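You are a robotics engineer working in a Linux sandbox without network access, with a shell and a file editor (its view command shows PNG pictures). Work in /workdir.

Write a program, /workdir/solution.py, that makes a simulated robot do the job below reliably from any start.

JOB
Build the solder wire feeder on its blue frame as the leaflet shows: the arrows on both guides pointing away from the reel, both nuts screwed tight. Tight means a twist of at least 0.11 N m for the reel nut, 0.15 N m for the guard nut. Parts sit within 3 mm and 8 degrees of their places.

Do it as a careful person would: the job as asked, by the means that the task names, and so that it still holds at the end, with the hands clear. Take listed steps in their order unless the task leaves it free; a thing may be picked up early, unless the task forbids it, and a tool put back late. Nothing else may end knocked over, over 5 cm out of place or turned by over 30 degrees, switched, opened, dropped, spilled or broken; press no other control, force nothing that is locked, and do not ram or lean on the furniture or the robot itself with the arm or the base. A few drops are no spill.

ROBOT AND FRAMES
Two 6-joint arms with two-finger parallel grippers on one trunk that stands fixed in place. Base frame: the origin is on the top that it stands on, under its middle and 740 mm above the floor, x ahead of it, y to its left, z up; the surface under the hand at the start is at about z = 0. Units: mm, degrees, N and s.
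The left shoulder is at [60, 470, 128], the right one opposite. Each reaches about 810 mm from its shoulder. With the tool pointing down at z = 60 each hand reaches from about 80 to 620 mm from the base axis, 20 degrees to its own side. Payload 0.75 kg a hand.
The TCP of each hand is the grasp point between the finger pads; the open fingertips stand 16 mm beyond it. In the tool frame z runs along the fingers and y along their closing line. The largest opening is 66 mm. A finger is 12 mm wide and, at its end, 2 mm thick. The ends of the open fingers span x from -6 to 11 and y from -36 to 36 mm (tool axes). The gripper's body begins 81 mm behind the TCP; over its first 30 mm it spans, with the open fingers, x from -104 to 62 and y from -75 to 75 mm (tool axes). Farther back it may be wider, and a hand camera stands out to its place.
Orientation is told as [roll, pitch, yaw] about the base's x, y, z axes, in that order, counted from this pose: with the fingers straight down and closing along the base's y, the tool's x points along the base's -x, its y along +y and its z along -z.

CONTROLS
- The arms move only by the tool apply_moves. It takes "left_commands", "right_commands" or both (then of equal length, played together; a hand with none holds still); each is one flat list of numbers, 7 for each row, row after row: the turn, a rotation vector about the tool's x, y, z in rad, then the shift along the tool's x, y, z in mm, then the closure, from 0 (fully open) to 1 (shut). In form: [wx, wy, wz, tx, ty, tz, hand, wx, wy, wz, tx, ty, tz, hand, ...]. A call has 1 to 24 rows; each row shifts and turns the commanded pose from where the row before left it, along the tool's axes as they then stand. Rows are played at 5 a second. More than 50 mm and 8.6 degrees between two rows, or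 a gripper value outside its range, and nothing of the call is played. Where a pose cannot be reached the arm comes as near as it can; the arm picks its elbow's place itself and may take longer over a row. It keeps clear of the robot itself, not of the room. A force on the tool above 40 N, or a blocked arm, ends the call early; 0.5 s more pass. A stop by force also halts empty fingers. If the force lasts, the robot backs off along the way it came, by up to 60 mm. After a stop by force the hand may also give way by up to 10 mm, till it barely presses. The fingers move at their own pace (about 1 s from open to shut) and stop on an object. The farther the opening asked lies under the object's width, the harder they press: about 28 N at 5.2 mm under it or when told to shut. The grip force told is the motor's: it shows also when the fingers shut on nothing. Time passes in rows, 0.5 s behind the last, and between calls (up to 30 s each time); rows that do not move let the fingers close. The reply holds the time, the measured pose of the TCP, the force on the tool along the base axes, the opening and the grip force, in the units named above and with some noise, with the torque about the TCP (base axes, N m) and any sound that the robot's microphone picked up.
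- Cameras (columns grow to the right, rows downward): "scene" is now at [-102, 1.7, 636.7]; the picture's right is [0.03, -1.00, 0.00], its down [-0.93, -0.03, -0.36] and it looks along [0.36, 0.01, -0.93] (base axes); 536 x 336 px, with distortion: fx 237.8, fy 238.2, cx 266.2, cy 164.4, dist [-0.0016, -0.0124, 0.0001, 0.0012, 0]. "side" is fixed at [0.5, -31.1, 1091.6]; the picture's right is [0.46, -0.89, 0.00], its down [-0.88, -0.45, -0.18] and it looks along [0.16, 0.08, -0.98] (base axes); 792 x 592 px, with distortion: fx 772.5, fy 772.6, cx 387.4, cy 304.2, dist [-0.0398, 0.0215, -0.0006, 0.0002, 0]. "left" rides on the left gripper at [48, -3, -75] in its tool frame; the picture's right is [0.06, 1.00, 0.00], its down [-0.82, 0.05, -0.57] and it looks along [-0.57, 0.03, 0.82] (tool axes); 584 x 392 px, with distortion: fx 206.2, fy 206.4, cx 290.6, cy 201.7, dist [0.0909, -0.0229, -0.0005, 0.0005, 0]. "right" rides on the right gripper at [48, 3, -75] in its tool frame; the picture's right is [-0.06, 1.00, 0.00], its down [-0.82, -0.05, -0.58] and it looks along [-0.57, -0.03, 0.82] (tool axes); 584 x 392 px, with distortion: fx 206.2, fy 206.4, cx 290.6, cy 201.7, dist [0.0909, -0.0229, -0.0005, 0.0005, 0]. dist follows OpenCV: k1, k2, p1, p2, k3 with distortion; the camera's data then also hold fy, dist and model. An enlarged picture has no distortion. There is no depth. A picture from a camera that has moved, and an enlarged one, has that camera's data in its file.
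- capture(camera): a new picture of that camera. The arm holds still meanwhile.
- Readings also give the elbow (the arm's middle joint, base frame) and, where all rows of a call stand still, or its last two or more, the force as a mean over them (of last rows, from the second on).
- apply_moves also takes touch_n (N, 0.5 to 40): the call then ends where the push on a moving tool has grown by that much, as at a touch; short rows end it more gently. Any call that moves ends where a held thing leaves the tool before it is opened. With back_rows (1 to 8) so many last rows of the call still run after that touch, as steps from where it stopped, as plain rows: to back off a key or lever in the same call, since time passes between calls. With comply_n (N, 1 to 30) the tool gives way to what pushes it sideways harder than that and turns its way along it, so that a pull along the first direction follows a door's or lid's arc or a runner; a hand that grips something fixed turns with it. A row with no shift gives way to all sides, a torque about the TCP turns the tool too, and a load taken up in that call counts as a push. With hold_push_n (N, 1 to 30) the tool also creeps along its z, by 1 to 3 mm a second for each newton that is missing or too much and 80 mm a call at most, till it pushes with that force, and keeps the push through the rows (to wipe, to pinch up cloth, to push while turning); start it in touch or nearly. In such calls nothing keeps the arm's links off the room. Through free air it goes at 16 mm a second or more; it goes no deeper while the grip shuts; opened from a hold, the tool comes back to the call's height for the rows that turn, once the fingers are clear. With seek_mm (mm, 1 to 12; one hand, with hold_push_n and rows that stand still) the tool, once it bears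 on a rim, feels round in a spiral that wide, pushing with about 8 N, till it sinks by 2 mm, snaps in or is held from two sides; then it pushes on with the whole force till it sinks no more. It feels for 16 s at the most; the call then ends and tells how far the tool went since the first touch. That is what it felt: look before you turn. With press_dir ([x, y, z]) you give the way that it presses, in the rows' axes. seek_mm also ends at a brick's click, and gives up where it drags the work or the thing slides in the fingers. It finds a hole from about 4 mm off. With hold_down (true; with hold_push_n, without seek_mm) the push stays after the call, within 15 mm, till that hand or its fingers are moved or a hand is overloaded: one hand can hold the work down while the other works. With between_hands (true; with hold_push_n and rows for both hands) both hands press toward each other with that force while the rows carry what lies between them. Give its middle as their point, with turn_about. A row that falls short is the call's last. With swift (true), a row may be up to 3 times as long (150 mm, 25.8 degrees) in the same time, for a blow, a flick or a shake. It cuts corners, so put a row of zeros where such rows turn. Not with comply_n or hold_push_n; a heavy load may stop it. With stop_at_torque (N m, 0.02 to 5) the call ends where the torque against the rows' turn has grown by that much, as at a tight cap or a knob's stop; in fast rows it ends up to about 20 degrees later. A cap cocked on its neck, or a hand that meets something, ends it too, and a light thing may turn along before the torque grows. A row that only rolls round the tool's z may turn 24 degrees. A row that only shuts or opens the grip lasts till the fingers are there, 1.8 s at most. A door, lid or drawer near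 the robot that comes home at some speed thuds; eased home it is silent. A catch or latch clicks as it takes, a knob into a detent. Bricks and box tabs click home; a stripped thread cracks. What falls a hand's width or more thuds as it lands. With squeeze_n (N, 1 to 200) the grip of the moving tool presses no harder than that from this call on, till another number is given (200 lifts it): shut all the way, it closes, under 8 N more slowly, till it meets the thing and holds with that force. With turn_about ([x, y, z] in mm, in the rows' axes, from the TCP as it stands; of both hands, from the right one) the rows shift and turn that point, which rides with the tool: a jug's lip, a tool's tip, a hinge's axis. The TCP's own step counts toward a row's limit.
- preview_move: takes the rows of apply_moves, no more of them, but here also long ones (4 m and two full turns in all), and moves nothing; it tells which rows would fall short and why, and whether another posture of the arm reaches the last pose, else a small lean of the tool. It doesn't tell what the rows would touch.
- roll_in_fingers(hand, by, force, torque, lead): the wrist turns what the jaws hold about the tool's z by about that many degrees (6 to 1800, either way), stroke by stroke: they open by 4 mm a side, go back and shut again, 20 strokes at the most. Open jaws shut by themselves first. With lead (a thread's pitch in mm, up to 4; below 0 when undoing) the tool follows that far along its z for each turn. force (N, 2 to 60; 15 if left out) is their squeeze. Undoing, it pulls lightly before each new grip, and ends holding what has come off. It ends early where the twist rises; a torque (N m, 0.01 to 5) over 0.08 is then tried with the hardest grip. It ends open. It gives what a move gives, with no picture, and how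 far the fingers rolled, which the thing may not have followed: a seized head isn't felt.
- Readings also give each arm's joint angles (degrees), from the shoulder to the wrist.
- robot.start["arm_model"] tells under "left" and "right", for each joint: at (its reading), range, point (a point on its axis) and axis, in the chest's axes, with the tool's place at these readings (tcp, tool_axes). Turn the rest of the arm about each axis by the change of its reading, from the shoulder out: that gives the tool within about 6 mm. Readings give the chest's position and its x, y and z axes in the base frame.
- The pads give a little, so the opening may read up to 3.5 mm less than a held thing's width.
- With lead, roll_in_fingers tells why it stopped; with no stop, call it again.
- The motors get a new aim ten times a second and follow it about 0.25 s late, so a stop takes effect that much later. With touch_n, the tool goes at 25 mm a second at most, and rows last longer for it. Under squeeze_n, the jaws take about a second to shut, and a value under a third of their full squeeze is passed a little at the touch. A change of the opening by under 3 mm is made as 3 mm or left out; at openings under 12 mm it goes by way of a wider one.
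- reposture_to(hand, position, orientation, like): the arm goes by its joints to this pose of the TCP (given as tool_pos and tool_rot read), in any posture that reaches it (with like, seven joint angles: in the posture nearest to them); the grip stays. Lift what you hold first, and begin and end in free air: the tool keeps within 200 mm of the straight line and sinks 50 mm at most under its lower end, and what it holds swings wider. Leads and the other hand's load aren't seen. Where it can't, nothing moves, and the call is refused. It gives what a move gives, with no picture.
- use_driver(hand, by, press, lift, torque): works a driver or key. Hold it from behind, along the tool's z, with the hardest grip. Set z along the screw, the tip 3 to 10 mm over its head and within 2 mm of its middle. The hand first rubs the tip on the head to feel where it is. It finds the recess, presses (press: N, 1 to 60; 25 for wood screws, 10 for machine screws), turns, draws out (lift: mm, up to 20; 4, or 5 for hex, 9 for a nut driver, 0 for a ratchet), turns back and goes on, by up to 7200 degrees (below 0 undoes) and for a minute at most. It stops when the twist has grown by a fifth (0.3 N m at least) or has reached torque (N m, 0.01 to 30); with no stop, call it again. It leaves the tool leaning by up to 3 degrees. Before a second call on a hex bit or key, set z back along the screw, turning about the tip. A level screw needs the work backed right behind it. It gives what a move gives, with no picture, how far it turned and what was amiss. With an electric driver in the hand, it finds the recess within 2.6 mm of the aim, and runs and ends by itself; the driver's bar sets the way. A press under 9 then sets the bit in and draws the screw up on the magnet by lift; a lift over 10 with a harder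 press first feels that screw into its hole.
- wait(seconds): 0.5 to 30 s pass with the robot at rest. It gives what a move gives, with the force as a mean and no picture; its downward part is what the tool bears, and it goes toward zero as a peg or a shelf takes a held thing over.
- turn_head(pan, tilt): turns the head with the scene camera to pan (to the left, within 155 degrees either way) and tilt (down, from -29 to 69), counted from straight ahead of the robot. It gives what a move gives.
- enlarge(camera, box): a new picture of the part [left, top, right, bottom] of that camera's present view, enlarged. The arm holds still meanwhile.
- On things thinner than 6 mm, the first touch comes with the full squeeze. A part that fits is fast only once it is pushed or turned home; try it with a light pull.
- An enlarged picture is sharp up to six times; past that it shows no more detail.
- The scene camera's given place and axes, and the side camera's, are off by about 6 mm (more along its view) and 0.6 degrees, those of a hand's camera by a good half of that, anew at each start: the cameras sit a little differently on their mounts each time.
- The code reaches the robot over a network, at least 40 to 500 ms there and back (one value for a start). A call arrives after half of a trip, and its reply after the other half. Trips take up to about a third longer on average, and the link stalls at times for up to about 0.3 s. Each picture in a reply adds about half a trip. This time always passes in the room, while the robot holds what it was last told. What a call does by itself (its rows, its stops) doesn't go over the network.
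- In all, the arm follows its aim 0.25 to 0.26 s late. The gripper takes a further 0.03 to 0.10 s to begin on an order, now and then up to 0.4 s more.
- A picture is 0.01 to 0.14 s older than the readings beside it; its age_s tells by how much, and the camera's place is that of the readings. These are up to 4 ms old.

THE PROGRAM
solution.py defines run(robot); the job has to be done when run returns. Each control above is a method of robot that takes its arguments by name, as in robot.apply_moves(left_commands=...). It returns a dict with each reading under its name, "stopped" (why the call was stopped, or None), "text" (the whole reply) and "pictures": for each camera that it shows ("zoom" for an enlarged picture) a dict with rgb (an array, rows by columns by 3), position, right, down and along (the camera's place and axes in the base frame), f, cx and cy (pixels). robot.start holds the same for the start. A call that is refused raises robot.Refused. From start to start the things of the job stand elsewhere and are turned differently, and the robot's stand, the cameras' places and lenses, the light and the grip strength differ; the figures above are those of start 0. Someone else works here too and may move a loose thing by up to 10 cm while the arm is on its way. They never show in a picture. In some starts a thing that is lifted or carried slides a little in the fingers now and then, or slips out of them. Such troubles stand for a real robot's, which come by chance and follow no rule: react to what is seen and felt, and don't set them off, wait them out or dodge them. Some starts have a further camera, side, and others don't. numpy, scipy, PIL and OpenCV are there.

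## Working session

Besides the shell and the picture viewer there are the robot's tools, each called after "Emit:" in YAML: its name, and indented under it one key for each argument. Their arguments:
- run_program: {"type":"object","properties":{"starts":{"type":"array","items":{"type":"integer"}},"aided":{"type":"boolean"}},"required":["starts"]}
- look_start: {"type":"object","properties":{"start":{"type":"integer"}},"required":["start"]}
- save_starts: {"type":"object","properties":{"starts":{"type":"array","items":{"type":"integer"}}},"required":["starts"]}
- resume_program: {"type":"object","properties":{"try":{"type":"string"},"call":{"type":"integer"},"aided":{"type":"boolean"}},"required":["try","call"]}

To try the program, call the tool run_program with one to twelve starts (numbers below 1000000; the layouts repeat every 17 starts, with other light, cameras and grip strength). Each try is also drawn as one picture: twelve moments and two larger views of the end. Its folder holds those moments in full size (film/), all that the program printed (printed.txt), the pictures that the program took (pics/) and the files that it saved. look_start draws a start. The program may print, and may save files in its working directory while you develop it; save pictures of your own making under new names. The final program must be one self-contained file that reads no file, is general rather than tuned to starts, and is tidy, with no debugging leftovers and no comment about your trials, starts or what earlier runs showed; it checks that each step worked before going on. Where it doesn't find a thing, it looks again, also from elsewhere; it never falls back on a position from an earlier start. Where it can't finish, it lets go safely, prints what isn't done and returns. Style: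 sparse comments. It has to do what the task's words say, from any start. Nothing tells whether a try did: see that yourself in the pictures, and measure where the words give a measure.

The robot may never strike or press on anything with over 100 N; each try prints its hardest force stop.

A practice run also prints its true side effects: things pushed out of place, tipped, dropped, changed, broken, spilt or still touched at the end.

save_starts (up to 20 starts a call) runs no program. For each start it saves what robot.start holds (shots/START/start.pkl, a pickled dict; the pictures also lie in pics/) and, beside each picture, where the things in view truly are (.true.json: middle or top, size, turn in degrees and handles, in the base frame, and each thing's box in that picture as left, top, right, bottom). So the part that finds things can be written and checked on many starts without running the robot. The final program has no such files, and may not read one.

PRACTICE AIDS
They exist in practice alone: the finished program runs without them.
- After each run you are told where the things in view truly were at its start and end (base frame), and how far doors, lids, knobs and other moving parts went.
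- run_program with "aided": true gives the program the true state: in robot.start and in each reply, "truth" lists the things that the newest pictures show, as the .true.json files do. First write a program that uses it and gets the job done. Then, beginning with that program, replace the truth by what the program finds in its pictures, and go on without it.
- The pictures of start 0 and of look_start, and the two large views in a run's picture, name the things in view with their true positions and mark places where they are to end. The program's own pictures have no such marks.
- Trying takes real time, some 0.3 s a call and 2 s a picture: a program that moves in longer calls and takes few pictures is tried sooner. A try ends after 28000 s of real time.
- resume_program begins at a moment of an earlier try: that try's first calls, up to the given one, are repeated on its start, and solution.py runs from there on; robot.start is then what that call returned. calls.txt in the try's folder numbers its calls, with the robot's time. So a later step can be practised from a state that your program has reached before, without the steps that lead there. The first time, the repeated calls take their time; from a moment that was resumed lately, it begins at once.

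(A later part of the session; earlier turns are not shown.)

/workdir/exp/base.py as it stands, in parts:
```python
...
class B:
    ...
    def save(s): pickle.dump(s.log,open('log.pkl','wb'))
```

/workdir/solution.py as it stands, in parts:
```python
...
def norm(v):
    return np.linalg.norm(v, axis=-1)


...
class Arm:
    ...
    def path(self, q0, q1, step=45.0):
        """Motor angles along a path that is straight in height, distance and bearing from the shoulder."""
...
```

Emit:
run_program:
  starts: [109,120,121,122,123,124,125,126,127,128,129,130]

```text
start 109: the program ran to its end; ended at 1164 s after 918 calls; force stops 0; side effects: none; picture: runs/040_start109/film.png
truly, at the start (base frame, mm): feeder frame middle [280.0, -30.0, 46.0], turned 85.0 degrees; cork brake disc middle [78.0, 299.0, 6.0], turned 142.0 degrees; wire reel middle [91.0, 51.0, 18.0], turned 3.0 degrees; pinch lever middle [377.0, 321.0, 13.0], turned 59.0 degrees; drive roller middle [120.0, -172.0, 8.0], turned 111.0 degrees; pinch roller middle [139.0, -71.0, 8.0], turned -16.0 degrees; inlet guide middle [265.0, 130.0, 14.0], turned 104.0 degrees; outlet guide middle [293.0, -238.0, 14.0], turned -33.0 degrees; roller guard middle [362.0, -355.0, 7.0], turned -172.0 degrees; reel nut middle [178.0, 185.0, 10.0], turned 32.0 degrees; guard nut middle [197.0, -250.0, 10.0], turned 84.0 degrees; corner bracket middle [517.0, 458.0, 22.0], turned -89.0 degrees; corner bracket middle [517.0, 510.0, 22.0], turned -93.0 degrees; corner bracket middle [518.0, 405.0, 22.0], turned -92.0 degrees; spare bracket bin middle [540.0, 460.0, 35.0], turned -88.0 degrees; corner bracket middle [560.0, 462.0, 22.0], turned -85.0 degrees
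truly, at the end (base frame, mm): feeder frame middle [280.0, -31.0, 46.0], turned 85.0 degrees; cork brake disc middle [252.0, -94.0, 38.0], turned 94.0 degrees; wire reel middle [252.0, -94.0, 61.0], turned 13.0 degrees; pinch lever middle [253.0, 10.0, 45.0], turned 85.0 degrees; drive roller middle [294.0, 2.0, 50.0], turned 144.0 degrees; pinch roller middle [268.0, 4.0, 50.0], turned 40.0 degrees; inlet guide middle [277.0, -36.0, 46.0], turned 85.0 degrees; outlet guide middle [285.0, 49.0, 46.0], turned 85.0 degrees; roller guard middle [295.0, 6.0, 69.0], turned 85.0 degrees; reel nut middle [252.0, -95.0, 89.0], turned 13.0 degrees; guard nut middle [328.0, -1.0, 85.0], turned 0.0 degrees; corner bracket middle [517.0, 458.0, 22.0], turned -89.0 degrees; corner bracket middle [517.0, 510.0, 22.0], turned -93.0 degrees; corner bracket middle [518.0, 405.0, 22.0], turned -92.0 degrees; spare bracket bin middle [540.0, 460.0, 35.0], turned -88.0 degrees; corner bracket middle [560.0, 462.0, 22.0], turned -85.0 degrees
Trying again: the drive roller slipped out of the fingers
Trying again: the guard nut is not where it was
The feeder is built.

start 120: the program ran to its end; ended at 927 s after 824 calls; force stops 0; side effects: none; picture: runs/040_start120/film.png
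truly, at the start (base frame, mm): feeder frame middle [251.0, 66.0, 46.0], turned -7.0 degrees; cork brake disc middle [178.0, 256.0, 6.0], turned 2.0 degrees; wire reel middle [95.0, 289.0, 18.0], turned -152.0 degrees; pinch lever middle [304.0, 341.0, 13.0], turned -168.0 degrees; drive roller middle [292.0, 209.0, 8.0], turned -40.0 degrees; pinch roller middle [303.0, -337.0, 8.0], turned 40.0 degrees; inlet guide middle [206.0, -168.0, 14.0], turned -127.0 degrees; outlet guide middle [88.0, -63.0, 14.0], turned 166.0 degrees; roller guard middle [385.0, -95.0, 7.0], turned -33.0 degrees; reel nut middle [208.0, 429.0, 10.0], turned -85.0 degrees; guard nut middle [319.0, -256.0, 10.0], turned 140.0 degrees; leaflet middle [562.0, 85.0, 133.0], turned -88.0 degrees; terminal block middle [619.0, -298.0, 13.0], turned -95.0 degrees; terminal block middle [622.0, -371.0, 13.0], turned -85.0 degrees
truly, at the end (base frame, mm): feeder frame middle [251.0, 67.0, 46.0], turned -9.0 degrees; cork brake disc middle [189.0, 99.0, 38.0], turned 173.0 degrees; wire reel middle [189.0, 99.0, 61.0], turned 125.0 degrees; pinch lever middle [293.0, 91.0, 45.0], turned -9.0 degrees; drive roller middle [283.0, 50.0, 50.0], turned -70.0 degrees; pinch roller middle [287.0, 76.0, 50.0], turned 32.0 degrees; inlet guide middle [247.0, 70.0, 46.0], turned -9.0 degrees; outlet guide middle [330.0, 56.0, 46.0], turned -9.0 degrees; roller guard middle [287.0, 49.0, 69.0], turned -9.0 degrees; reel nut middle [189.0, 99.0, 89.0], turned 85.0 degrees; guard nut middle [278.0, 17.0, 85.0], turned 38.0 degrees
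The feeder is built.

start 121: the program ran to its end; ended at 1033 s after 915 calls; force stops 0; side effects: none; picture: runs/040_start121/film.png
truly, at the start (base frame, mm): feeder frame middle [246.0, 39.0, 46.0], turned 3.0 degrees; cork brake disc middle [211.0, 292.0, 6.0], turned -97.0 degrees; wire reel middle [162.0, 162.0, 18.0], turned -127.0 degrees; pinch lever middle [202.0, 444.0, 13.0], turned 118.0 degrees; drive roller middle [219.0, -186.0, 8.0], turned -143.0 degrees; pinch roller middle [125.0, -58.0, 8.0], turned 104.0 degrees; inlet guide middle [69.0, -257.0, 14.0], turned -42.0 degrees; outlet guide middle [296.0, 276.0, 14.0], turned -27.0 degrees; roller guard middle [325.0, -99.0, 7.0], turned -66.0 degrees; reel nut middle [358.0, 252.0, 10.0], turned 75.0 degrees; guard nut middle [40.0, -196.0, 10.0], turned 24.0 degrees; leaflet middle [505.0, 64.0, 133.0], turned -89.0 degrees; terminal block middle [569.0, -298.0, 13.0], turned -95.0 degrees; terminal block middle [572.0, -371.0, 13.0], turned -85.0 degrees; terminal block middle [567.0, -439.0, 13.0], turned -91.0 degrees
truly, at the end (base frame, mm): feeder frame middle [246.0, 37.0, 46.0], turned 3.0 degrees; cork brake disc middle [180.0, 55.0, 38.0], turned 129.0 degrees; wire reel middle [179.0, 55.0, 61.0], turned 159.0 degrees; pinch lever middle [283.0, 69.0, 45.0], turned 2.0 degrees; drive roller middle [280.0, 27.0, 50.0], turned -117.0 degrees; pinch roller middle [280.0, 53.0, 50.0], turned 122.0 degrees; inlet guide middle [241.0, 39.0, 46.0], turned 3.0 degrees; outlet guide middle [325.0, 43.0, 46.0], turned 3.0 degrees; roller guard middle [285.0, 27.0, 69.0], turned 3.0 degrees; reel nut middle [179.0, 56.0, 89.0], turned -87.0 degrees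; guard nut middle [282.0, -6.0, 85.0], turned -68.0 degrees; corner bracket middle [518.0, 504.0, 22.0], turned -92.0 degrees; corner bracket middle [517.0, 558.0, 22.0], turned -89.0 degrees; corner bracket middle [517.0, 610.0, 22.0], turned -93.0 degrees; spare bracket bin middle [540.0, 560.0, 35.0], turned -88.0 degrees
Trying again: the pinch lever slipped out of the fingers
Trying again: the pinch lever is not where it was
The feeder is built.

start 122: the program ran to its end; ended at 1203 s after 910 calls; force stops 0; side effects: none; picture: runs/040_start122/film.png
truly, at the start (base frame, mm): feeder frame middle [310.0, -78.0, 46.0], turned -149.0 degrees; cork brake disc middle [201.0, 192.0, 6.0], turned 56.0 degrees; wire reel middle [291.0, 222.0, 18.0], turned 39.0 degrees; pinch lever middle [397.0, 289.0, 13.0], turned -126.0 degrees; drive roller middle [132.0, -342.0, 8.0], turned -80.0 degrees; pinch roller middle [381.0, -221.0, 8.0], turned 172.0 degrees; inlet guide middle [302.0, -343.0, 14.0], turned -89.0 degrees; outlet guide middle [114.0, -239.0, 14.0], turned 56.0 degrees; roller guard middle [422.0, -361.0, 7.0], turned 173.0 degrees; reel nut middle [88.0, 335.0, 10.0], turned 153.0 degrees; guard nut middle [246.0, -226.0, 10.0], turned -122.0 degrees; corner bracket middle [567.0, 458.0, 22.0], turned -89.0 degrees; corner bracket middle [567.0, 510.0, 22.0], turned -93.0 degrees; corner bracket middle [568.0, 404.0, 22.0], turned -92.0 degrees; spare bracket bin middle [590.0, 460.0, 35.0], turned -88.0 degrees; corner bracket middle [610.0, 462.0, 22.0], turned -85.0 degrees
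truly, at the end (base frame, mm): feeder frame middle [309.0, -79.0, 46.0], turned -149.0 degrees; cork brake disc middle [377.0, -64.0, 38.0], turned -93.0 degrees; wire reel middle [377.0, -64.0, 61.0], turned -20.0 degrees; pinch lever middle [292.0, -124.0, 45.0], turned -149.0 degrees; drive roller middle [274.0, -87.0, 50.0], turned -29.0 degrees; pinch roller middle [288.0, -109.0, 50.0], turned -127.0 degrees; inlet guide middle [315.0, -78.0, 46.0], turned -148.0 degrees; outlet guide middle [242.0, -122.0, 46.0], turned -149.0 degrees; roller guard middle [271.0, -88.0, 69.0], turned -149.0 degrees; reel nut middle [377.0, -64.0, 89.0], turned -116.0 degrees; guard nut middle [257.0, -58.0, 85.0], turned -94.0 degrees
Trying again: the drive roller lies otherwise than was thought
The feeder is built.

start 123: the program ran to its end; ended at 1007 s after 757 calls; force stops 0; side effects: none; picture: runs/040_start123/film.png
truly, at the start (base frame, mm): feeder frame middle [223.0, 63.0, 46.0], turned -88.0 degrees; cork brake disc middle [292.0, 290.0, 6.0], turned -116.0 degrees; wire reel middle [201.0, 221.0, 18.0], turned -24.0 degrees; pinch lever middle [373.0, 376.0, 13.0], turned 170.0 degrees; drive roller middle [356.0, -43.0, 8.0], turned -6.0 degrees; pinch roller middle [194.0, -189.0, 8.0], turned 84.0 degrees; inlet guide middle [269.0, 202.0, 14.0], turned -170.0 degrees; outlet guide middle [228.0, -116.0, 14.0], turned -12.0 degrees; roller guard middle [309.0, -196.0, 7.0], turned -80.0 degrees; reel nut middle [410.0, 177.0, 10.0], turned 13.0 degrees; guard nut middle [329.0, 24.0, 10.0], turned 139.0 degrees; leaflet middle [557.0, 106.0, 133.0], turned -94.0 degrees; corner bracket middle [568.0, 504.0, 22.0],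 turned -92.0 degrees; corner bracket middle [613.0, 510.0, 22.0], turned -85.0 degrees; corner bracket middle [567.0, 558.0, 22.0], turned -89.0 degrees
truly, at the end (base frame, mm): feeder frame middle [220.0, 64.0, 46.0], turned -88.0 degrees; cork brake disc middle [240.0, 131.0, 38.0], turned -38.0 degrees; wire reel middle [240.0, 131.0, 61.0], turned 112.0 degrees; pinch lever middle [252.0, 27.0, 45.0], turned -88.0 degrees; drive roller middle [210.0, 30.0, 50.0], turned 92.0 degrees; pinch roller middle [236.0, 30.0, 50.0], turned 41.0 degrees; inlet guide middle [222.0, 69.0, 46.0], turned -88.0 degrees; outlet guide middle [224.0, -15.0, 46.0], turned -88.0 degrees; roller guard middle [209.0, 26.0, 69.0], turned -88.0 degrees; reel nut middle [240.0, 131.0, 89.0], turned -120.0 degrees; guard nut middle [176.0, 29.0, 85.0], turned 58.0 degrees
Trying again: the cork brake disc is not where it was
The feeder is built.

start 124: the program ran to its end; ended at 1082 s after 946 calls; force stops 0; side effects: none; picture: runs/040_start124/film.png
truly, at the start (base frame, mm): feeder frame middle [181.0, 89.0, 46.0], turned 57.0 degrees; cork brake disc middle [365.0, 52.0, 6.0], turned -67.0 degrees; wire reel middle [326.0, 262.0, 18.0], turned 31.0 degrees; pinch lever middle [128.0, 334.0, 13.0], turned 172.0 degrees; drive roller middle [285.0, -227.0, 8.0], turned 145.0 degrees; pinch roller middle [313.0, -76.0, 8.0], turned -6.0 degrees; inlet guide middle [325.0, 160.0, 14.0], turned -65.0 degrees; outlet guide middle [422.0, -241.0, 14.0], turned 12.0 degrees; roller guard middle [181.0, -194.0, 7.0], turned 118.0 degrees; reel nut middle [307.0, 409.0, 10.0], turned 88.0 degrees; guard nut middle [397.0, -103.0, 10.0], turned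 36.0 degrees; leaflet middle [563.0, 29.0, 133.0], turned -93.0 degrees; terminal block middle [619.0, -298.0, 13.0], turned -95.0 degrees; terminal block middle [622.0, -371.0, 13.0], turned -85.0 degrees
truly, at the end (base frame, mm): feeder frame middle [180.0, 91.0, 46.0], turned 56.0 degrees; cork brake disc middle [126.0, 48.0, 38.0], turned -147.0 degrees; wire reel middle [126.0, 48.0, 61.0], turned -48.0 degrees; pinch lever middle [176.0, 139.0, 45.0], turned 56.0 degrees; drive roller middle [209.0, 112.0, 50.0], turned -64.0 degrees; pinch roller middle [187.0, 128.0, 50.0], turned -10.0 degrees; inlet guide middle [176.0, 87.0, 46.0], turned 56.0 degrees; outlet guide middle [223.0, 158.0, 46.0], turned 56.0 degrees; roller guard middle [211.0, 115.0, 69.0], turned 56.0 degrees; reel nut middle [125.0, 48.0, 89.0], turned -5.0 degrees; guard nut middle [237.0, 94.0, 85.0], turned 115.0 degrees
The feeder is built.

start 125: the program ran to its end; ended at 1051 s after 943 calls; force stops 0; side effects: none; picture: runs/040_start125/film.png
truly, at the start (base frame, mm): feeder frame middle [240.0, 59.0, 46.0], turned 90.0 degrees; cork brake disc middle [235.0, 348.0, 6.0], turned -158.0 degrees; wire reel middle [209.0, 253.0, 18.0], turned 100.0 degrees; pinch lever middle [378.0, 394.0, 13.0], turned 57.0 degrees; drive roller middle [51.0, -223.0, 8.0], turned -89.0 degrees; pinch roller middle [299.0, -227.0, 8.0], turned 170.0 degrees; inlet guide middle [352.0, 121.0, 14.0], turned 109.0 degrees; outlet guide middle [215.0, -155.0, 14.0], turned 175.0 degrees; roller guard middle [421.0, -269.0, 7.0], turned -119.0 degrees; reel nut middle [141.0, 59.0, 10.0], turned -21.0 degrees; guard nut middle [346.0, -158.0, 10.0], turned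 161.0 degrees; leaflet middle [575.0, 78.0, 133.0], turned -88.0 degrees; terminal block middle [619.0, -348.0, 13.0], turned -95.0 degrees
truly, at the end (base frame, mm): feeder frame middle [240.0, 60.0, 46.0], turned 90.0 degrees; cork brake disc middle [218.0, -6.0, 38.0], turned 169.0 degrees; wire reel middle [218.0, -6.0, 61.0], turned 99.0 degrees; pinch lever middle [209.0, 98.0, 45.0], turned 90.0 degrees; drive roller middle [251.0, 94.0, 50.0], turned -91.0 degrees; pinch roller middle [225.0, 95.0, 50.0], turned 155.0 degrees; inlet guide middle [238.0, 55.0, 46.0], turned 90.0 degrees; outlet guide middle [238.0, 140.0, 46.0], turned 90.0 degrees; roller guard middle [252.0, 98.0, 69.0], turned 90.0 degrees; reel nut middle [218.0, -6.0, 89.0], turned -126.0 degrees; guard nut middle [285.0, 94.0, 85.0], turned -68.0 degrees
Trying again: the roller guard is not where it was
The feeder is built.

start 126: the program ran to its end; ended at 1332 s after 855 calls; force stops 0; side effects: none; picture: runs/040_start126/film.png
truly, at the start (base frame, mm): feeder frame middle [280.0, -31.0, 46.0], turned 85.0 degrees; cork brake disc middle [78.0, 299.0, 6.0], turned 142.0 degrees; wire reel middle [91.0, 51.0, 18.0], turned 3.0 degrees; pinch lever middle [377.0, 320.0, 13.0], turned 59.0 degrees; drive roller middle [120.0, -172.0, 8.0], turned 111.0 degrees; pinch roller middle [139.0, -71.0, 8.0], turned -16.0 degrees; inlet guide middle [265.0, 129.0, 14.0], turned 104.0 degrees; outlet guide middle [292.0, -238.0, 14.0], turned -33.0 degrees; roller guard middle [362.0, -356.0, 7.0], turned -172.0 degrees; reel nut middle [178.0, 185.0, 10.0], turned 32.0 degrees; guard nut middle [197.0, -250.0, 10.0], turned 84.0 degrees; leaflet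 middle [485.0, 8.0, 133.0], turned -94.0 degrees; terminal block middle [569.0, -398.0, 13.0], turned -95.0 degrees; terminal block middle [572.0, -471.0, 13.0], turned -85.0 degrees; terminal block middle [567.0, -539.0, 13.0], turned -91.0 degrees
truly, at the end (base frame, mm): feeder frame middle [281.0, -31.0, 46.0], turned 85.0 degrees; cork brake disc middle [253.0, -95.0, 38.0], turned 123.0 degrees; wire reel middle [253.0, -95.0, 61.0], turned 13.0 degrees; pinch lever middle [254.0, 9.0, 45.0], turned 84.0 degrees; drive roller middle [295.0, 2.0, 50.0], turned 24.0 degrees; pinch roller middle [269.0, 4.0, 50.0], turned 38.0 degrees; inlet guide middle [278.0, -36.0, 46.0], turned 85.0 degrees; outlet guide middle [286.0, 48.0, 46.0], turned 85.0 degrees; roller guard middle [296.0, 6.0, 69.0], turned 85.0 degrees; reel nut middle [253.0, -95.0, 89.0], turned 21.0 degrees; guard nut middle [329.0, -2.0, 85.0], turned 50.0 degrees; corner bracket middle [517.0, 458.0, 22.0], turned -89.0 degrees; corner bracket middle [517.0, 510.0, 22.0], turned -93.0 degrees; corner bracket middle [518.0, 404.0, 22.0], turned -92.0 degrees; spare bracket bin middle [540.0, 460.0, 35.0], turned -88.0 degrees; corner bracket middle [560.0, 462.0, 22.0], turned -85.0 degrees
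Trying again: the guard nut slipped out of the fingers
The feeder is built.

start 127: the program ran to its end; ended at 1303 s after 1008 calls; force stops 0; side effects: none; picture: runs/040_start127/film.png
truly, at the start (base frame, mm): feeder frame middle [223.0, 86.0, 46.0], turned 71.0 degrees; cork brake disc middle [18.0, 296.0, 6.0], turned -83.0 degrees; wire reel middle [369.0, 234.0, 18.0], turned -103.0 degrees; pinch lever middle [214.0, 529.0, 13.0], turned 154.0 degrees; drive roller middle [299.0, -161.0, 8.0], turned 89.0 degrees; pinch roller middle [387.0, -47.0, 8.0], turned 26.0 degrees; inlet guide middle [324.0, -262.0, 14.0], turned -140.0 degrees; outlet guide middle [103.0, -122.0, 14.0], turned 120.0 degrees; roller guard middle [434.0, -196.0, 7.0], turned -20.0 degrees; reel nut middle [254.0, 300.0, 10.0], turned -56.0 degrees; guard nut middle [44.0, -243.0, 10.0], turned 46.0 degrees; leaflet middle [569.0, 137.0, 133.0], turned -94.0 degrees; terminal block middle [619.0, -298.0, 13.0], turned -95.0 degrees; terminal block middle [622.0, -371.0, 13.0], turned -85.0 degrees; terminal block middle [617.0, -439.0, 13.0], turned -91.0 degrees
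truly, at the end (base frame, mm): feeder frame middle [219.0, 90.0, 46.0], turned 68.0 degrees; cork brake disc middle [173.0, 37.0, 38.0], turned -97.0 degrees; wire reel middle [173.0, 37.0, 61.0], turned -141.0 degrees; pinch lever middle [205.0, 136.0, 45.0], turned 67.0 degrees; drive roller middle [242.0, 117.0, 50.0], turned -52.0 degrees; inlet guide middle [215.0, 86.0, 46.0], turned 68.0 degrees; outlet guide middle [247.0, 164.0, 46.0], turned 68.0 degrees; roller guard middle [244.0, 120.0, 69.0], turned 68.0 degrees; reel nut middle [173.0, 37.0, 89.0], turned -139.0 degrees; guard nut middle [273.0, 104.0, 85.0], turned 109.0 degrees
Trying again: the drive roller slipped out of the fingers
The feeder is built.

start 128: the program ran to its end; ended at 876 s after 776 calls; force stops 0; side effects: none; picture: runs/040_start128/film.png
truly, at the start (base frame, mm): feeder frame middle [172.0, -13.0, 46.0], turned 2.0 degrees; cork brake disc middle [375.0, -6.0, 6.0], turned -163.0 degrees; wire reel middle [298.0, 190.0, 18.0], turned -75.0 degrees; pinch lever middle [191.0, 131.0, 13.0], turned 105.0 degrees; drive roller middle [279.0, -330.0, 8.0], turned -47.0 degrees; pinch roller middle [343.0, -173.0, 8.0], turned 86.0 degrees; inlet guide middle [408.0, 87.0, 14.0], turned 149.0 degrees; outlet guide middle [59.0, -189.0, 14.0], turned 92.0 degrees; roller guard middle [257.0, -178.0, 7.0], turned -176.0 degrees; reel nut middle [207.0, 316.0, 10.0], turned -159.0 degrees; guard nut middle [226.0, -376.0, 10.0], turned -109.0 degrees; corner bracket middle [567.0, 458.0, 22.0], turned -89.0 degrees; corner bracket middle [567.0, 510.0, 22.0], turned -93.0 degrees; corner bracket middle [568.0, 405.0, 22.0], turned -92.0 degrees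; spare bracket bin middle [590.0, 460.0, 35.0], turned -88.0 degrees; corner bracket middle [610.0, 462.0, 22.0], turned -85.0 degrees
truly, at the end (base frame, mm): feeder frame middle [171.0, -10.0, 46.0], turned -1.0 degrees; cork brake disc middle [105.0, 13.0, 38.0], turned -117.0 degrees; wire reel middle [106.0, 12.0, 61.0], turned -74.0 degrees; pinch lever middle [210.0, 20.0, 45.0], turned -1.0 degrees; drive roller middle [205.0, -22.0, 50.0], turned -1.0 degrees; pinch roller middle [206.0, 4.0, 50.0], turned 79.0 degrees; inlet guide middle [166.0, -8.0, 46.0], turned -1.0 degrees; outlet guide middle [251.0, -9.0, 46.0], turned -1.0 degrees; roller guard middle [209.0, -23.0, 69.0], turned -1.0 degrees; reel nut middle [106.0, 13.0, 89.0], turned 66.0 degrees; guard nut middle [205.0, -56.0, 85.0], turned 167.0 degrees; corner bracket middle [567.0, 458.0, 22.0], turned -89.0 degrees
The feeder is built.

start 129: the program ran to its end; ended at 919 s after 839 calls; force stops 0; side effects: none; picture: runs/040_start129/film.png
truly, at the start (base frame, mm): feeder frame middle [193.0, 83.0, 46.0], turned 166.0 degrees; cork brake disc middle [378.0, 88.0, 6.0], turned 17.0 degrees; wire reel middle [389.0, 278.0, 18.0], turned 125.0 degrees; pinch lever middle [206.0, 428.0, 13.0], turned 102.0 degrees; drive roller middle [374.0, 192.0, 8.0], turned 4.0 degrees; pinch roller middle [328.0, -86.0, 8.0], turned 175.0 degrees; inlet guide middle [262.0, -93.0, 14.0], turned -75.0 degrees; outlet guide middle [197.0, -43.0, 14.0], turned -127.0 degrees; roller guard middle [323.0, -228.0, 7.0], turned -137.0 degrees; reel nut middle [224.0, 243.0, 10.0], turned -100.0 degrees; guard nut middle [404.0, 1.0, 10.0], turned -153.0 degrees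; leaflet middle [565.0, 135.0, 133.0], turned -86.0 degrees; terminal block middle [619.0, -298.0, 13.0], turned -95.0 degrees
truly, at the end (base frame, mm): feeder frame middle [194.0, 84.0, 46.0], turned 166.0 degrees; cork brake disc middle [252.0, 47.0, 38.0], turned 4.0 degrees; wire reel middle [252.0, 47.0, 61.0], turned 157.0 degrees; pinch lever middle [149.0, 63.0, 45.0], turned 166.0 degrees; drive roller middle [163.0, 103.0, 50.0], turned -14.0 degrees; pinch roller middle [157.0, 77.0, 50.0], turned -159.0 degrees; inlet guide middle [198.0, 81.0, 46.0], turned 166.0 degrees; outlet guide middle [116.0, 101.0, 46.0], turned 166.0 degrees; roller guard middle [159.0, 105.0, 69.0], turned 166.0 degrees; reel nut middle [252.0, 47.0, 89.0], turned -57.0 degrees; guard nut middle [171.0, 136.0, 85.0], turned -88.0 degrees; corner bracket middle [568.0, 504.0, 22.0], turned -92.0 degrees
Trying again: the pinch roller is not where it was
The feeder is built.

start 130: the program ran to its end; ended at 945 s after 748 calls; force stops 0; side effects: none; picture: runs/040_start130/film.png
truly, at the start (base frame, mm): feeder frame middle [199.0, 65.0, 46.0], turned -99.0 degrees; cork brake disc middle [367.0, 302.0, 6.0], turned 164.0 degrees; wire reel middle [133.0, 247.0, 18.0], turned 125.0 degrees; pinch lever middle [265.0, 389.0, 13.0], turned 47.0 degrees; drive roller middle [258.0, -158.0, 8.0], turned 148.0 degrees; pinch roller middle [250.0, -287.0, 8.0], turned 77.0 degrees; inlet guide middle [31.0, -235.0, 14.0], turned 45.0 degrees; outlet guide middle [205.0, -199.0, 14.0], turned 97.0 degrees; roller guard middle [391.0, -287.0, 7.0], turned 119.0 degrees; reel nut middle [340.0, 214.0, 10.0], turned -158.0 degrees; guard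 nut middle [41.0, -162.0, 10.0], turned -81.0 degrees; leaflet middle [546.0, 16.0, 133.0], turned -79.0 degrees; terminal block middle [619.0, -398.0, 13.0], turned -95.0 degrees; terminal block middle [622.0, -471.0, 13.0], turned -85.0 degrees; terminal block middle [617.0, -539.0, 13.0], turned -91.0 degrees
truly, at the end (base frame, mm): feeder frame middle [198.0, 66.0, 46.0], turned -98.0 degrees; cork brake disc middle [230.0, 127.0, 38.0], turned -174.0 degrees; wire reel middle [230.0, 127.0, 61.0], turned -93.0 degrees; pinch lever middle [223.0, 24.0, 45.0], turned -99.0 degrees; drive roller middle [182.0, 34.0, 50.0], turned -96.0 degrees; pinch roller middle [208.0, 30.0, 50.0], turned 38.0 degrees; inlet guide middle [201.0, 70.0, 46.0], turned -98.0 degrees; outlet guide middle [188.0, -13.0, 46.0], turned -98.0 degrees; roller guard middle [181.0, 30.0, 69.0], turned -99.0 degrees; reel nut middle [230.0, 128.0, 89.0], turned -61.0 degrees; guard nut middle [149.0, 39.0, 85.0], turned -111.0 degrees
The feeder is built.
```

```bash
cd /workdir; cmp solution.py /tmp/final_040.py && cmp solution.py runs/040_start130/solution.py && echo "final = tested"; python3 - <<'E'
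import numpy as np
N='cork reel lever drive pinch inlet outlet guard reelnut guardnut'.split(); X=np.nan
D={
109:[(280,-31,85),(252,-94,38),(252,-94,61),(253,10,45,85),(294,2,50),(268,4,50),(277,-36,46,85),(285,49,46,85),(295,6,69,85),(252,-95,89),(328,-1,85)],
120:[(251,67,-9),(189,99,38),(189,99,61),(293,91,45,-9),(283,50,50),(287,76,50),(247,70,46,-9),(330,56,46,-9),(287,49,69,-9),(189,99,89),(278,17,85)],
121:[(246,37,3),(180,55,38),(179,55,61),(283,69,45,2),(280,27,50),(280,53,50),(241,39,46,3),(325,43,46,3),(285,27,69,3),(179,56,89),(282,-6,85)],
122:[(309,-79,-149),(377,-64,38),(377,-64,61),(292,-124,45,-149),(274,-87,50),(288,-109,50),(315,-78,46,-148),(242,-122,46,-149),(271,-88,69,-149),(377,-64,89),(257,-58,85)],
123:[(220,64,-88),(240,131,38),(240,131,61),(252,27,45,-88),(210,30,50),(236,30,50),(222,69,46,-88),(224,-15,46,-88),(209,26,69,-88),(240,131,89),(176,29,85)],
124:[(180,91,56),(126,48,38),(126,48,61),(176,139,45,56),(209,112,50),(187,128,50),(176,87,46,56),(223,158,46,56),(211,115,69,56),(125,48,89),(237,94,85)],
125:[(240,60,90),(218,-6,38),(218,-6,61),(209,98,45,90),(251,94,50),(225,95,50),(238,55,46,90),(238,140,46,90),(252,98,69,90),(218,-6,89),(285,94,85)],
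126:[(281,-31,85),(253,-95,38),(253,-95,61),(254,9,45,84),(295,2,50),(269,4,50),(278,-36,46,85),(286,48,46,85),(296,6,69,85),(253,-95,89),(329,-2,85)],
127:[(219,90,68),(173,37,38),(173,37,61),(205,136,45,67),(242,117,50),(X,X,X),(215,86,46,68),(247,164,46,68),(244,120,69,68),(173,37,89),(273,104,85)],
128:[(171,-10,-1),(105,13,38),(106,12,61),(210,20,45,-1),(205,-22,50),(206,4,50),(166,-8,46,-1),(251,-9,46,-1),(209,-23,69,-1),(106,13,89),(205,-56,85)],
129:[(194,84,166),(252,47,38),(252,47,61),(149,63,45,166),(163,103,50),(157,77,50),(198,81,46,166),(116,101,46,166),(159,105,69,166),(252,47,89),(171,136,85)],
130:[(198,66,-98),(230,127,38),(230,127,61),(223,24,45,-99),(182,34,50),(208,30,50),(201,70,46,-98),(188,-13,46,-98),(181,30,69,-99),(230,128,89),(149,39,85)]}
seat=np.array([(-66,22,38),(-66,22,61),(38,30.5,45),(34,-11.4,50),(34,14.8,50),(-4.5,2,46),(79,1.5,46),(38,-11.5,69),(-66,22,89),(34,-45,85)])
for s,r in D.items():
    x,y,a=r[0]; c,sn=np.cos(np.radians(a)),np.sin(np.radians(a))
    P=np.array([((p[0]-x)*c+(p[1]-y)*sn,-(p[0]-x)*sn+(p[1]-y)*c,p[2]) for p in r[1:]])
    e=np.linalg.norm(P-seat,axis=1); print(s,'worst',N[np.nanargmax(e)],round(np.nanmax(e),1),'mm; turn',max(abs(p[3]-a) for p in r[1:] if len(p)==4))
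from PIL import Image, ImageDraw
import glob,os
out=Image.new('RGB',(4*480,4*320))
for k,s in enumerate(D):
    im=Image.open(sorted(glob.glob(f'runs/040_start{s}/film/*.png'))[-1]).convert('RGB'); w,h=im.size
    c=im.crop((int(.22*w),int(.05*h),int(.78*w),int(.65*h))).resize((480,320),Image.LANCZOS); ImageDraw.Draw(c).text((4,4),str(s),fill='yellow'); out.paste(c,(k%4*480,k//4*320))
fs=sorted(glob.glob('runs/040_start127/pics/*.png'),key=lambda f:int(os.path.basename(f).split('_')[0]))
sc=[i for i,f in enumerate(fs) if f.endswith('scene.png')]
hand=[f for f in fs if f.endswith(('left.png','right.png'))]
sel=[fs[sc[-1]+2],fs[sc[-1]+5],hand[-3],hand[-1]]
for k,f in enumerate(sel):
    c=Image.open(f).convert('RGB').resize((480,320)); ImageDraw.Draw(c).text((4,4),'127 '+os.path.basename(f),fill='yellow'); out.paste(c,(k*480,960))
out.save('/tmp/ends.png')
E
```

```text
final = tested
109 worst outlet 1.2 mm; turn 0
120 worst outlet 0.7 mm; turn 0
121 worst cork 1.2 mm; turn 1
122 worst inlet 1.2 mm; turn 1
123 worst guard 0.9 mm; turn 0
124 worst inlet 1.4 mm; turn 0
125 worst outlet 1.1 mm; turn 0
126 worst guardnut 1.0 mm; turn 1
127 worst guard 0.9 mm; turn 1
128 worst outlet 1.3 mm; turn 0
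129 worst outlet 1.2 mm; turn 0
130 worst cork 1.7 mm; turn 1
```

View /tmp/ends.png

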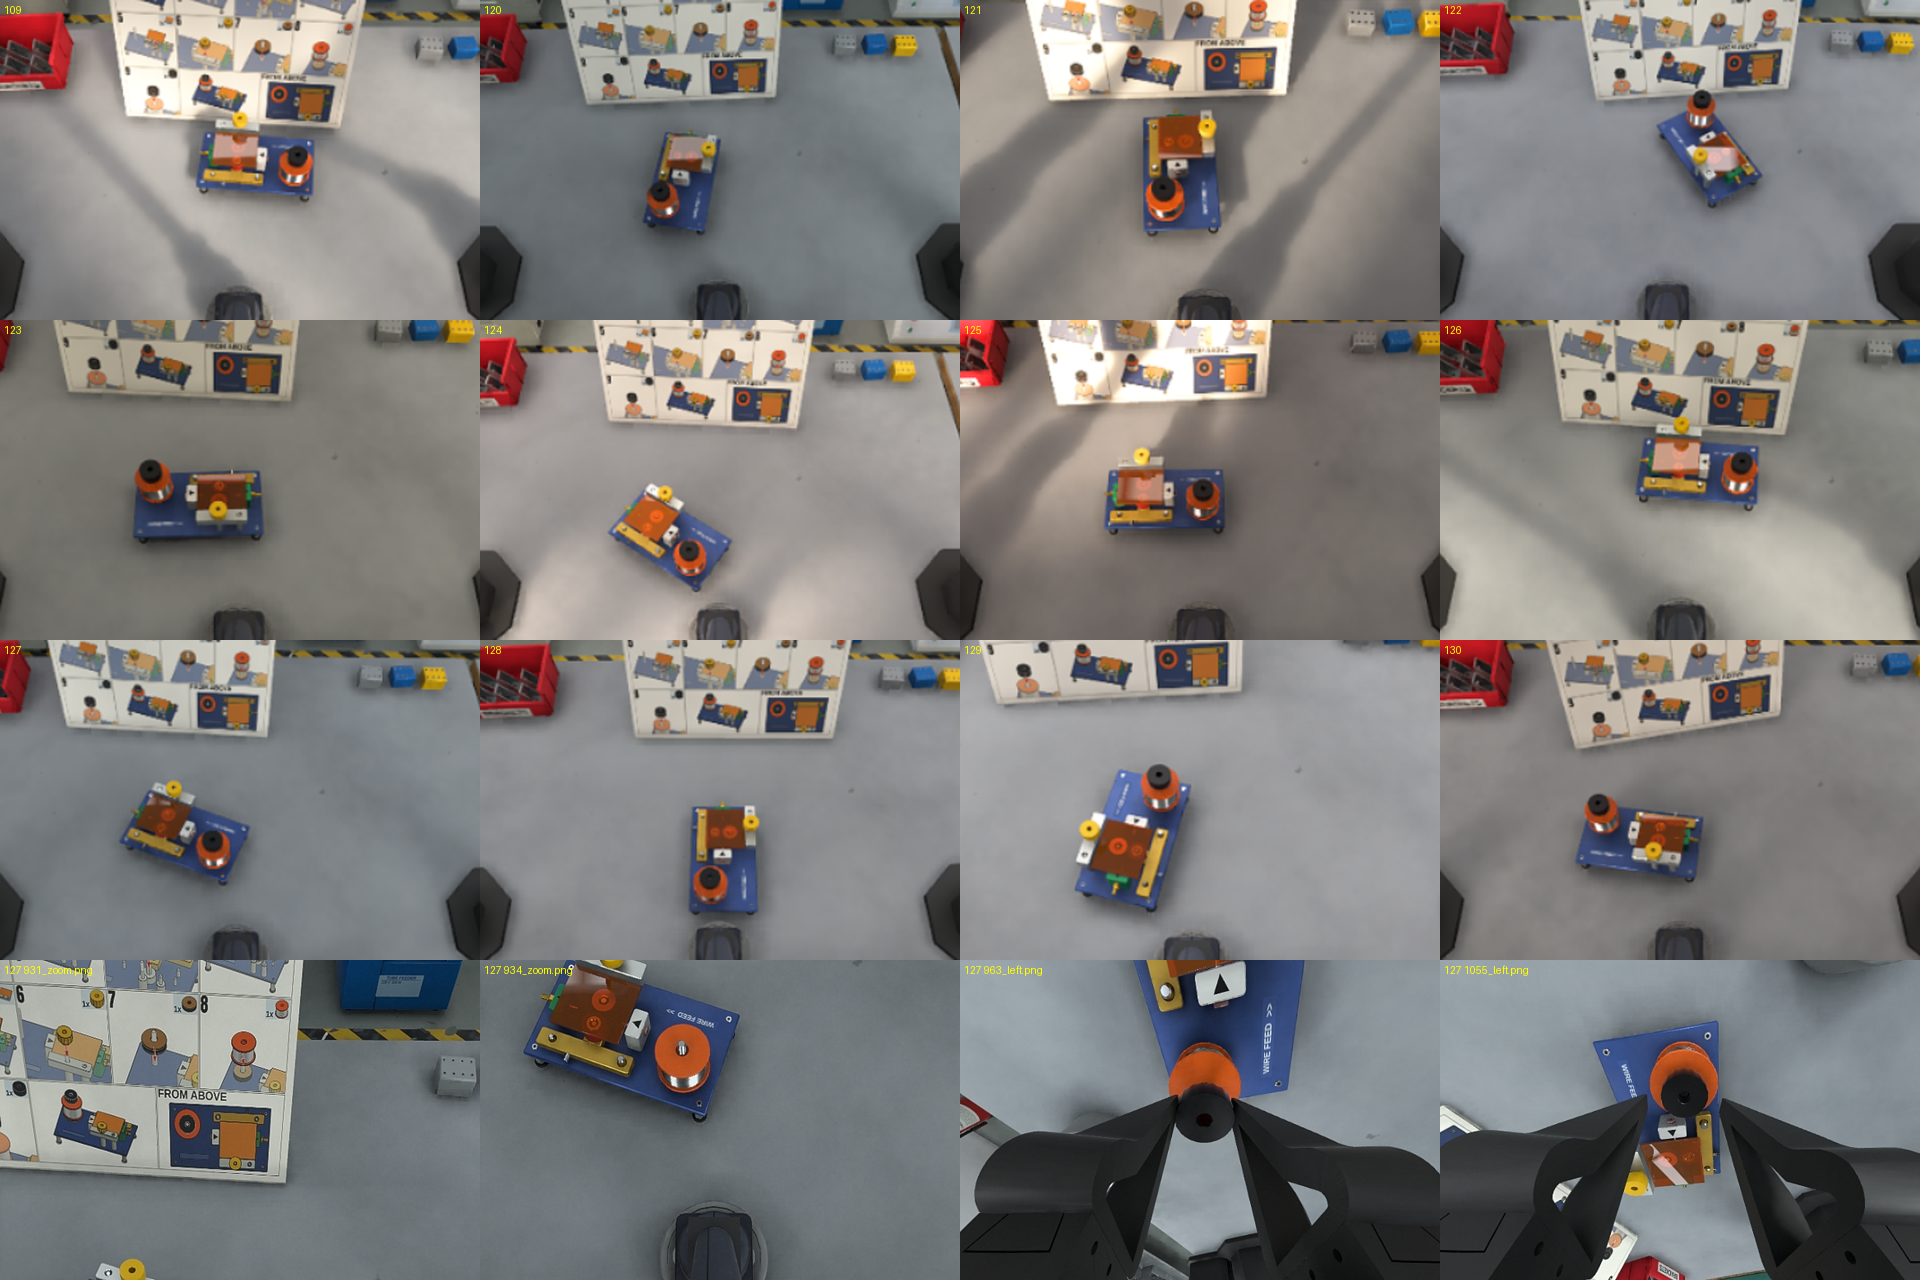

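```bash
cd /workdir && cmp solution.py /tmp/final_040.py && echo "same as tested"; python3 -c "import ast;ast.parse(open('/workdir/solution.py').read());print('parses')"; wc -l solution.py; grep -nE "open\(|pickle|np\.load|imread|imwrite|truth" solution.py | cut -c1-160 | head -20; ls -l --time-style=full-iso solution.py
```

```text
same as tested
parses
1905 solution.py
-rw-r--r-- 1 agent agent 97631 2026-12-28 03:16:32.332059528 +0000 solution.py
```

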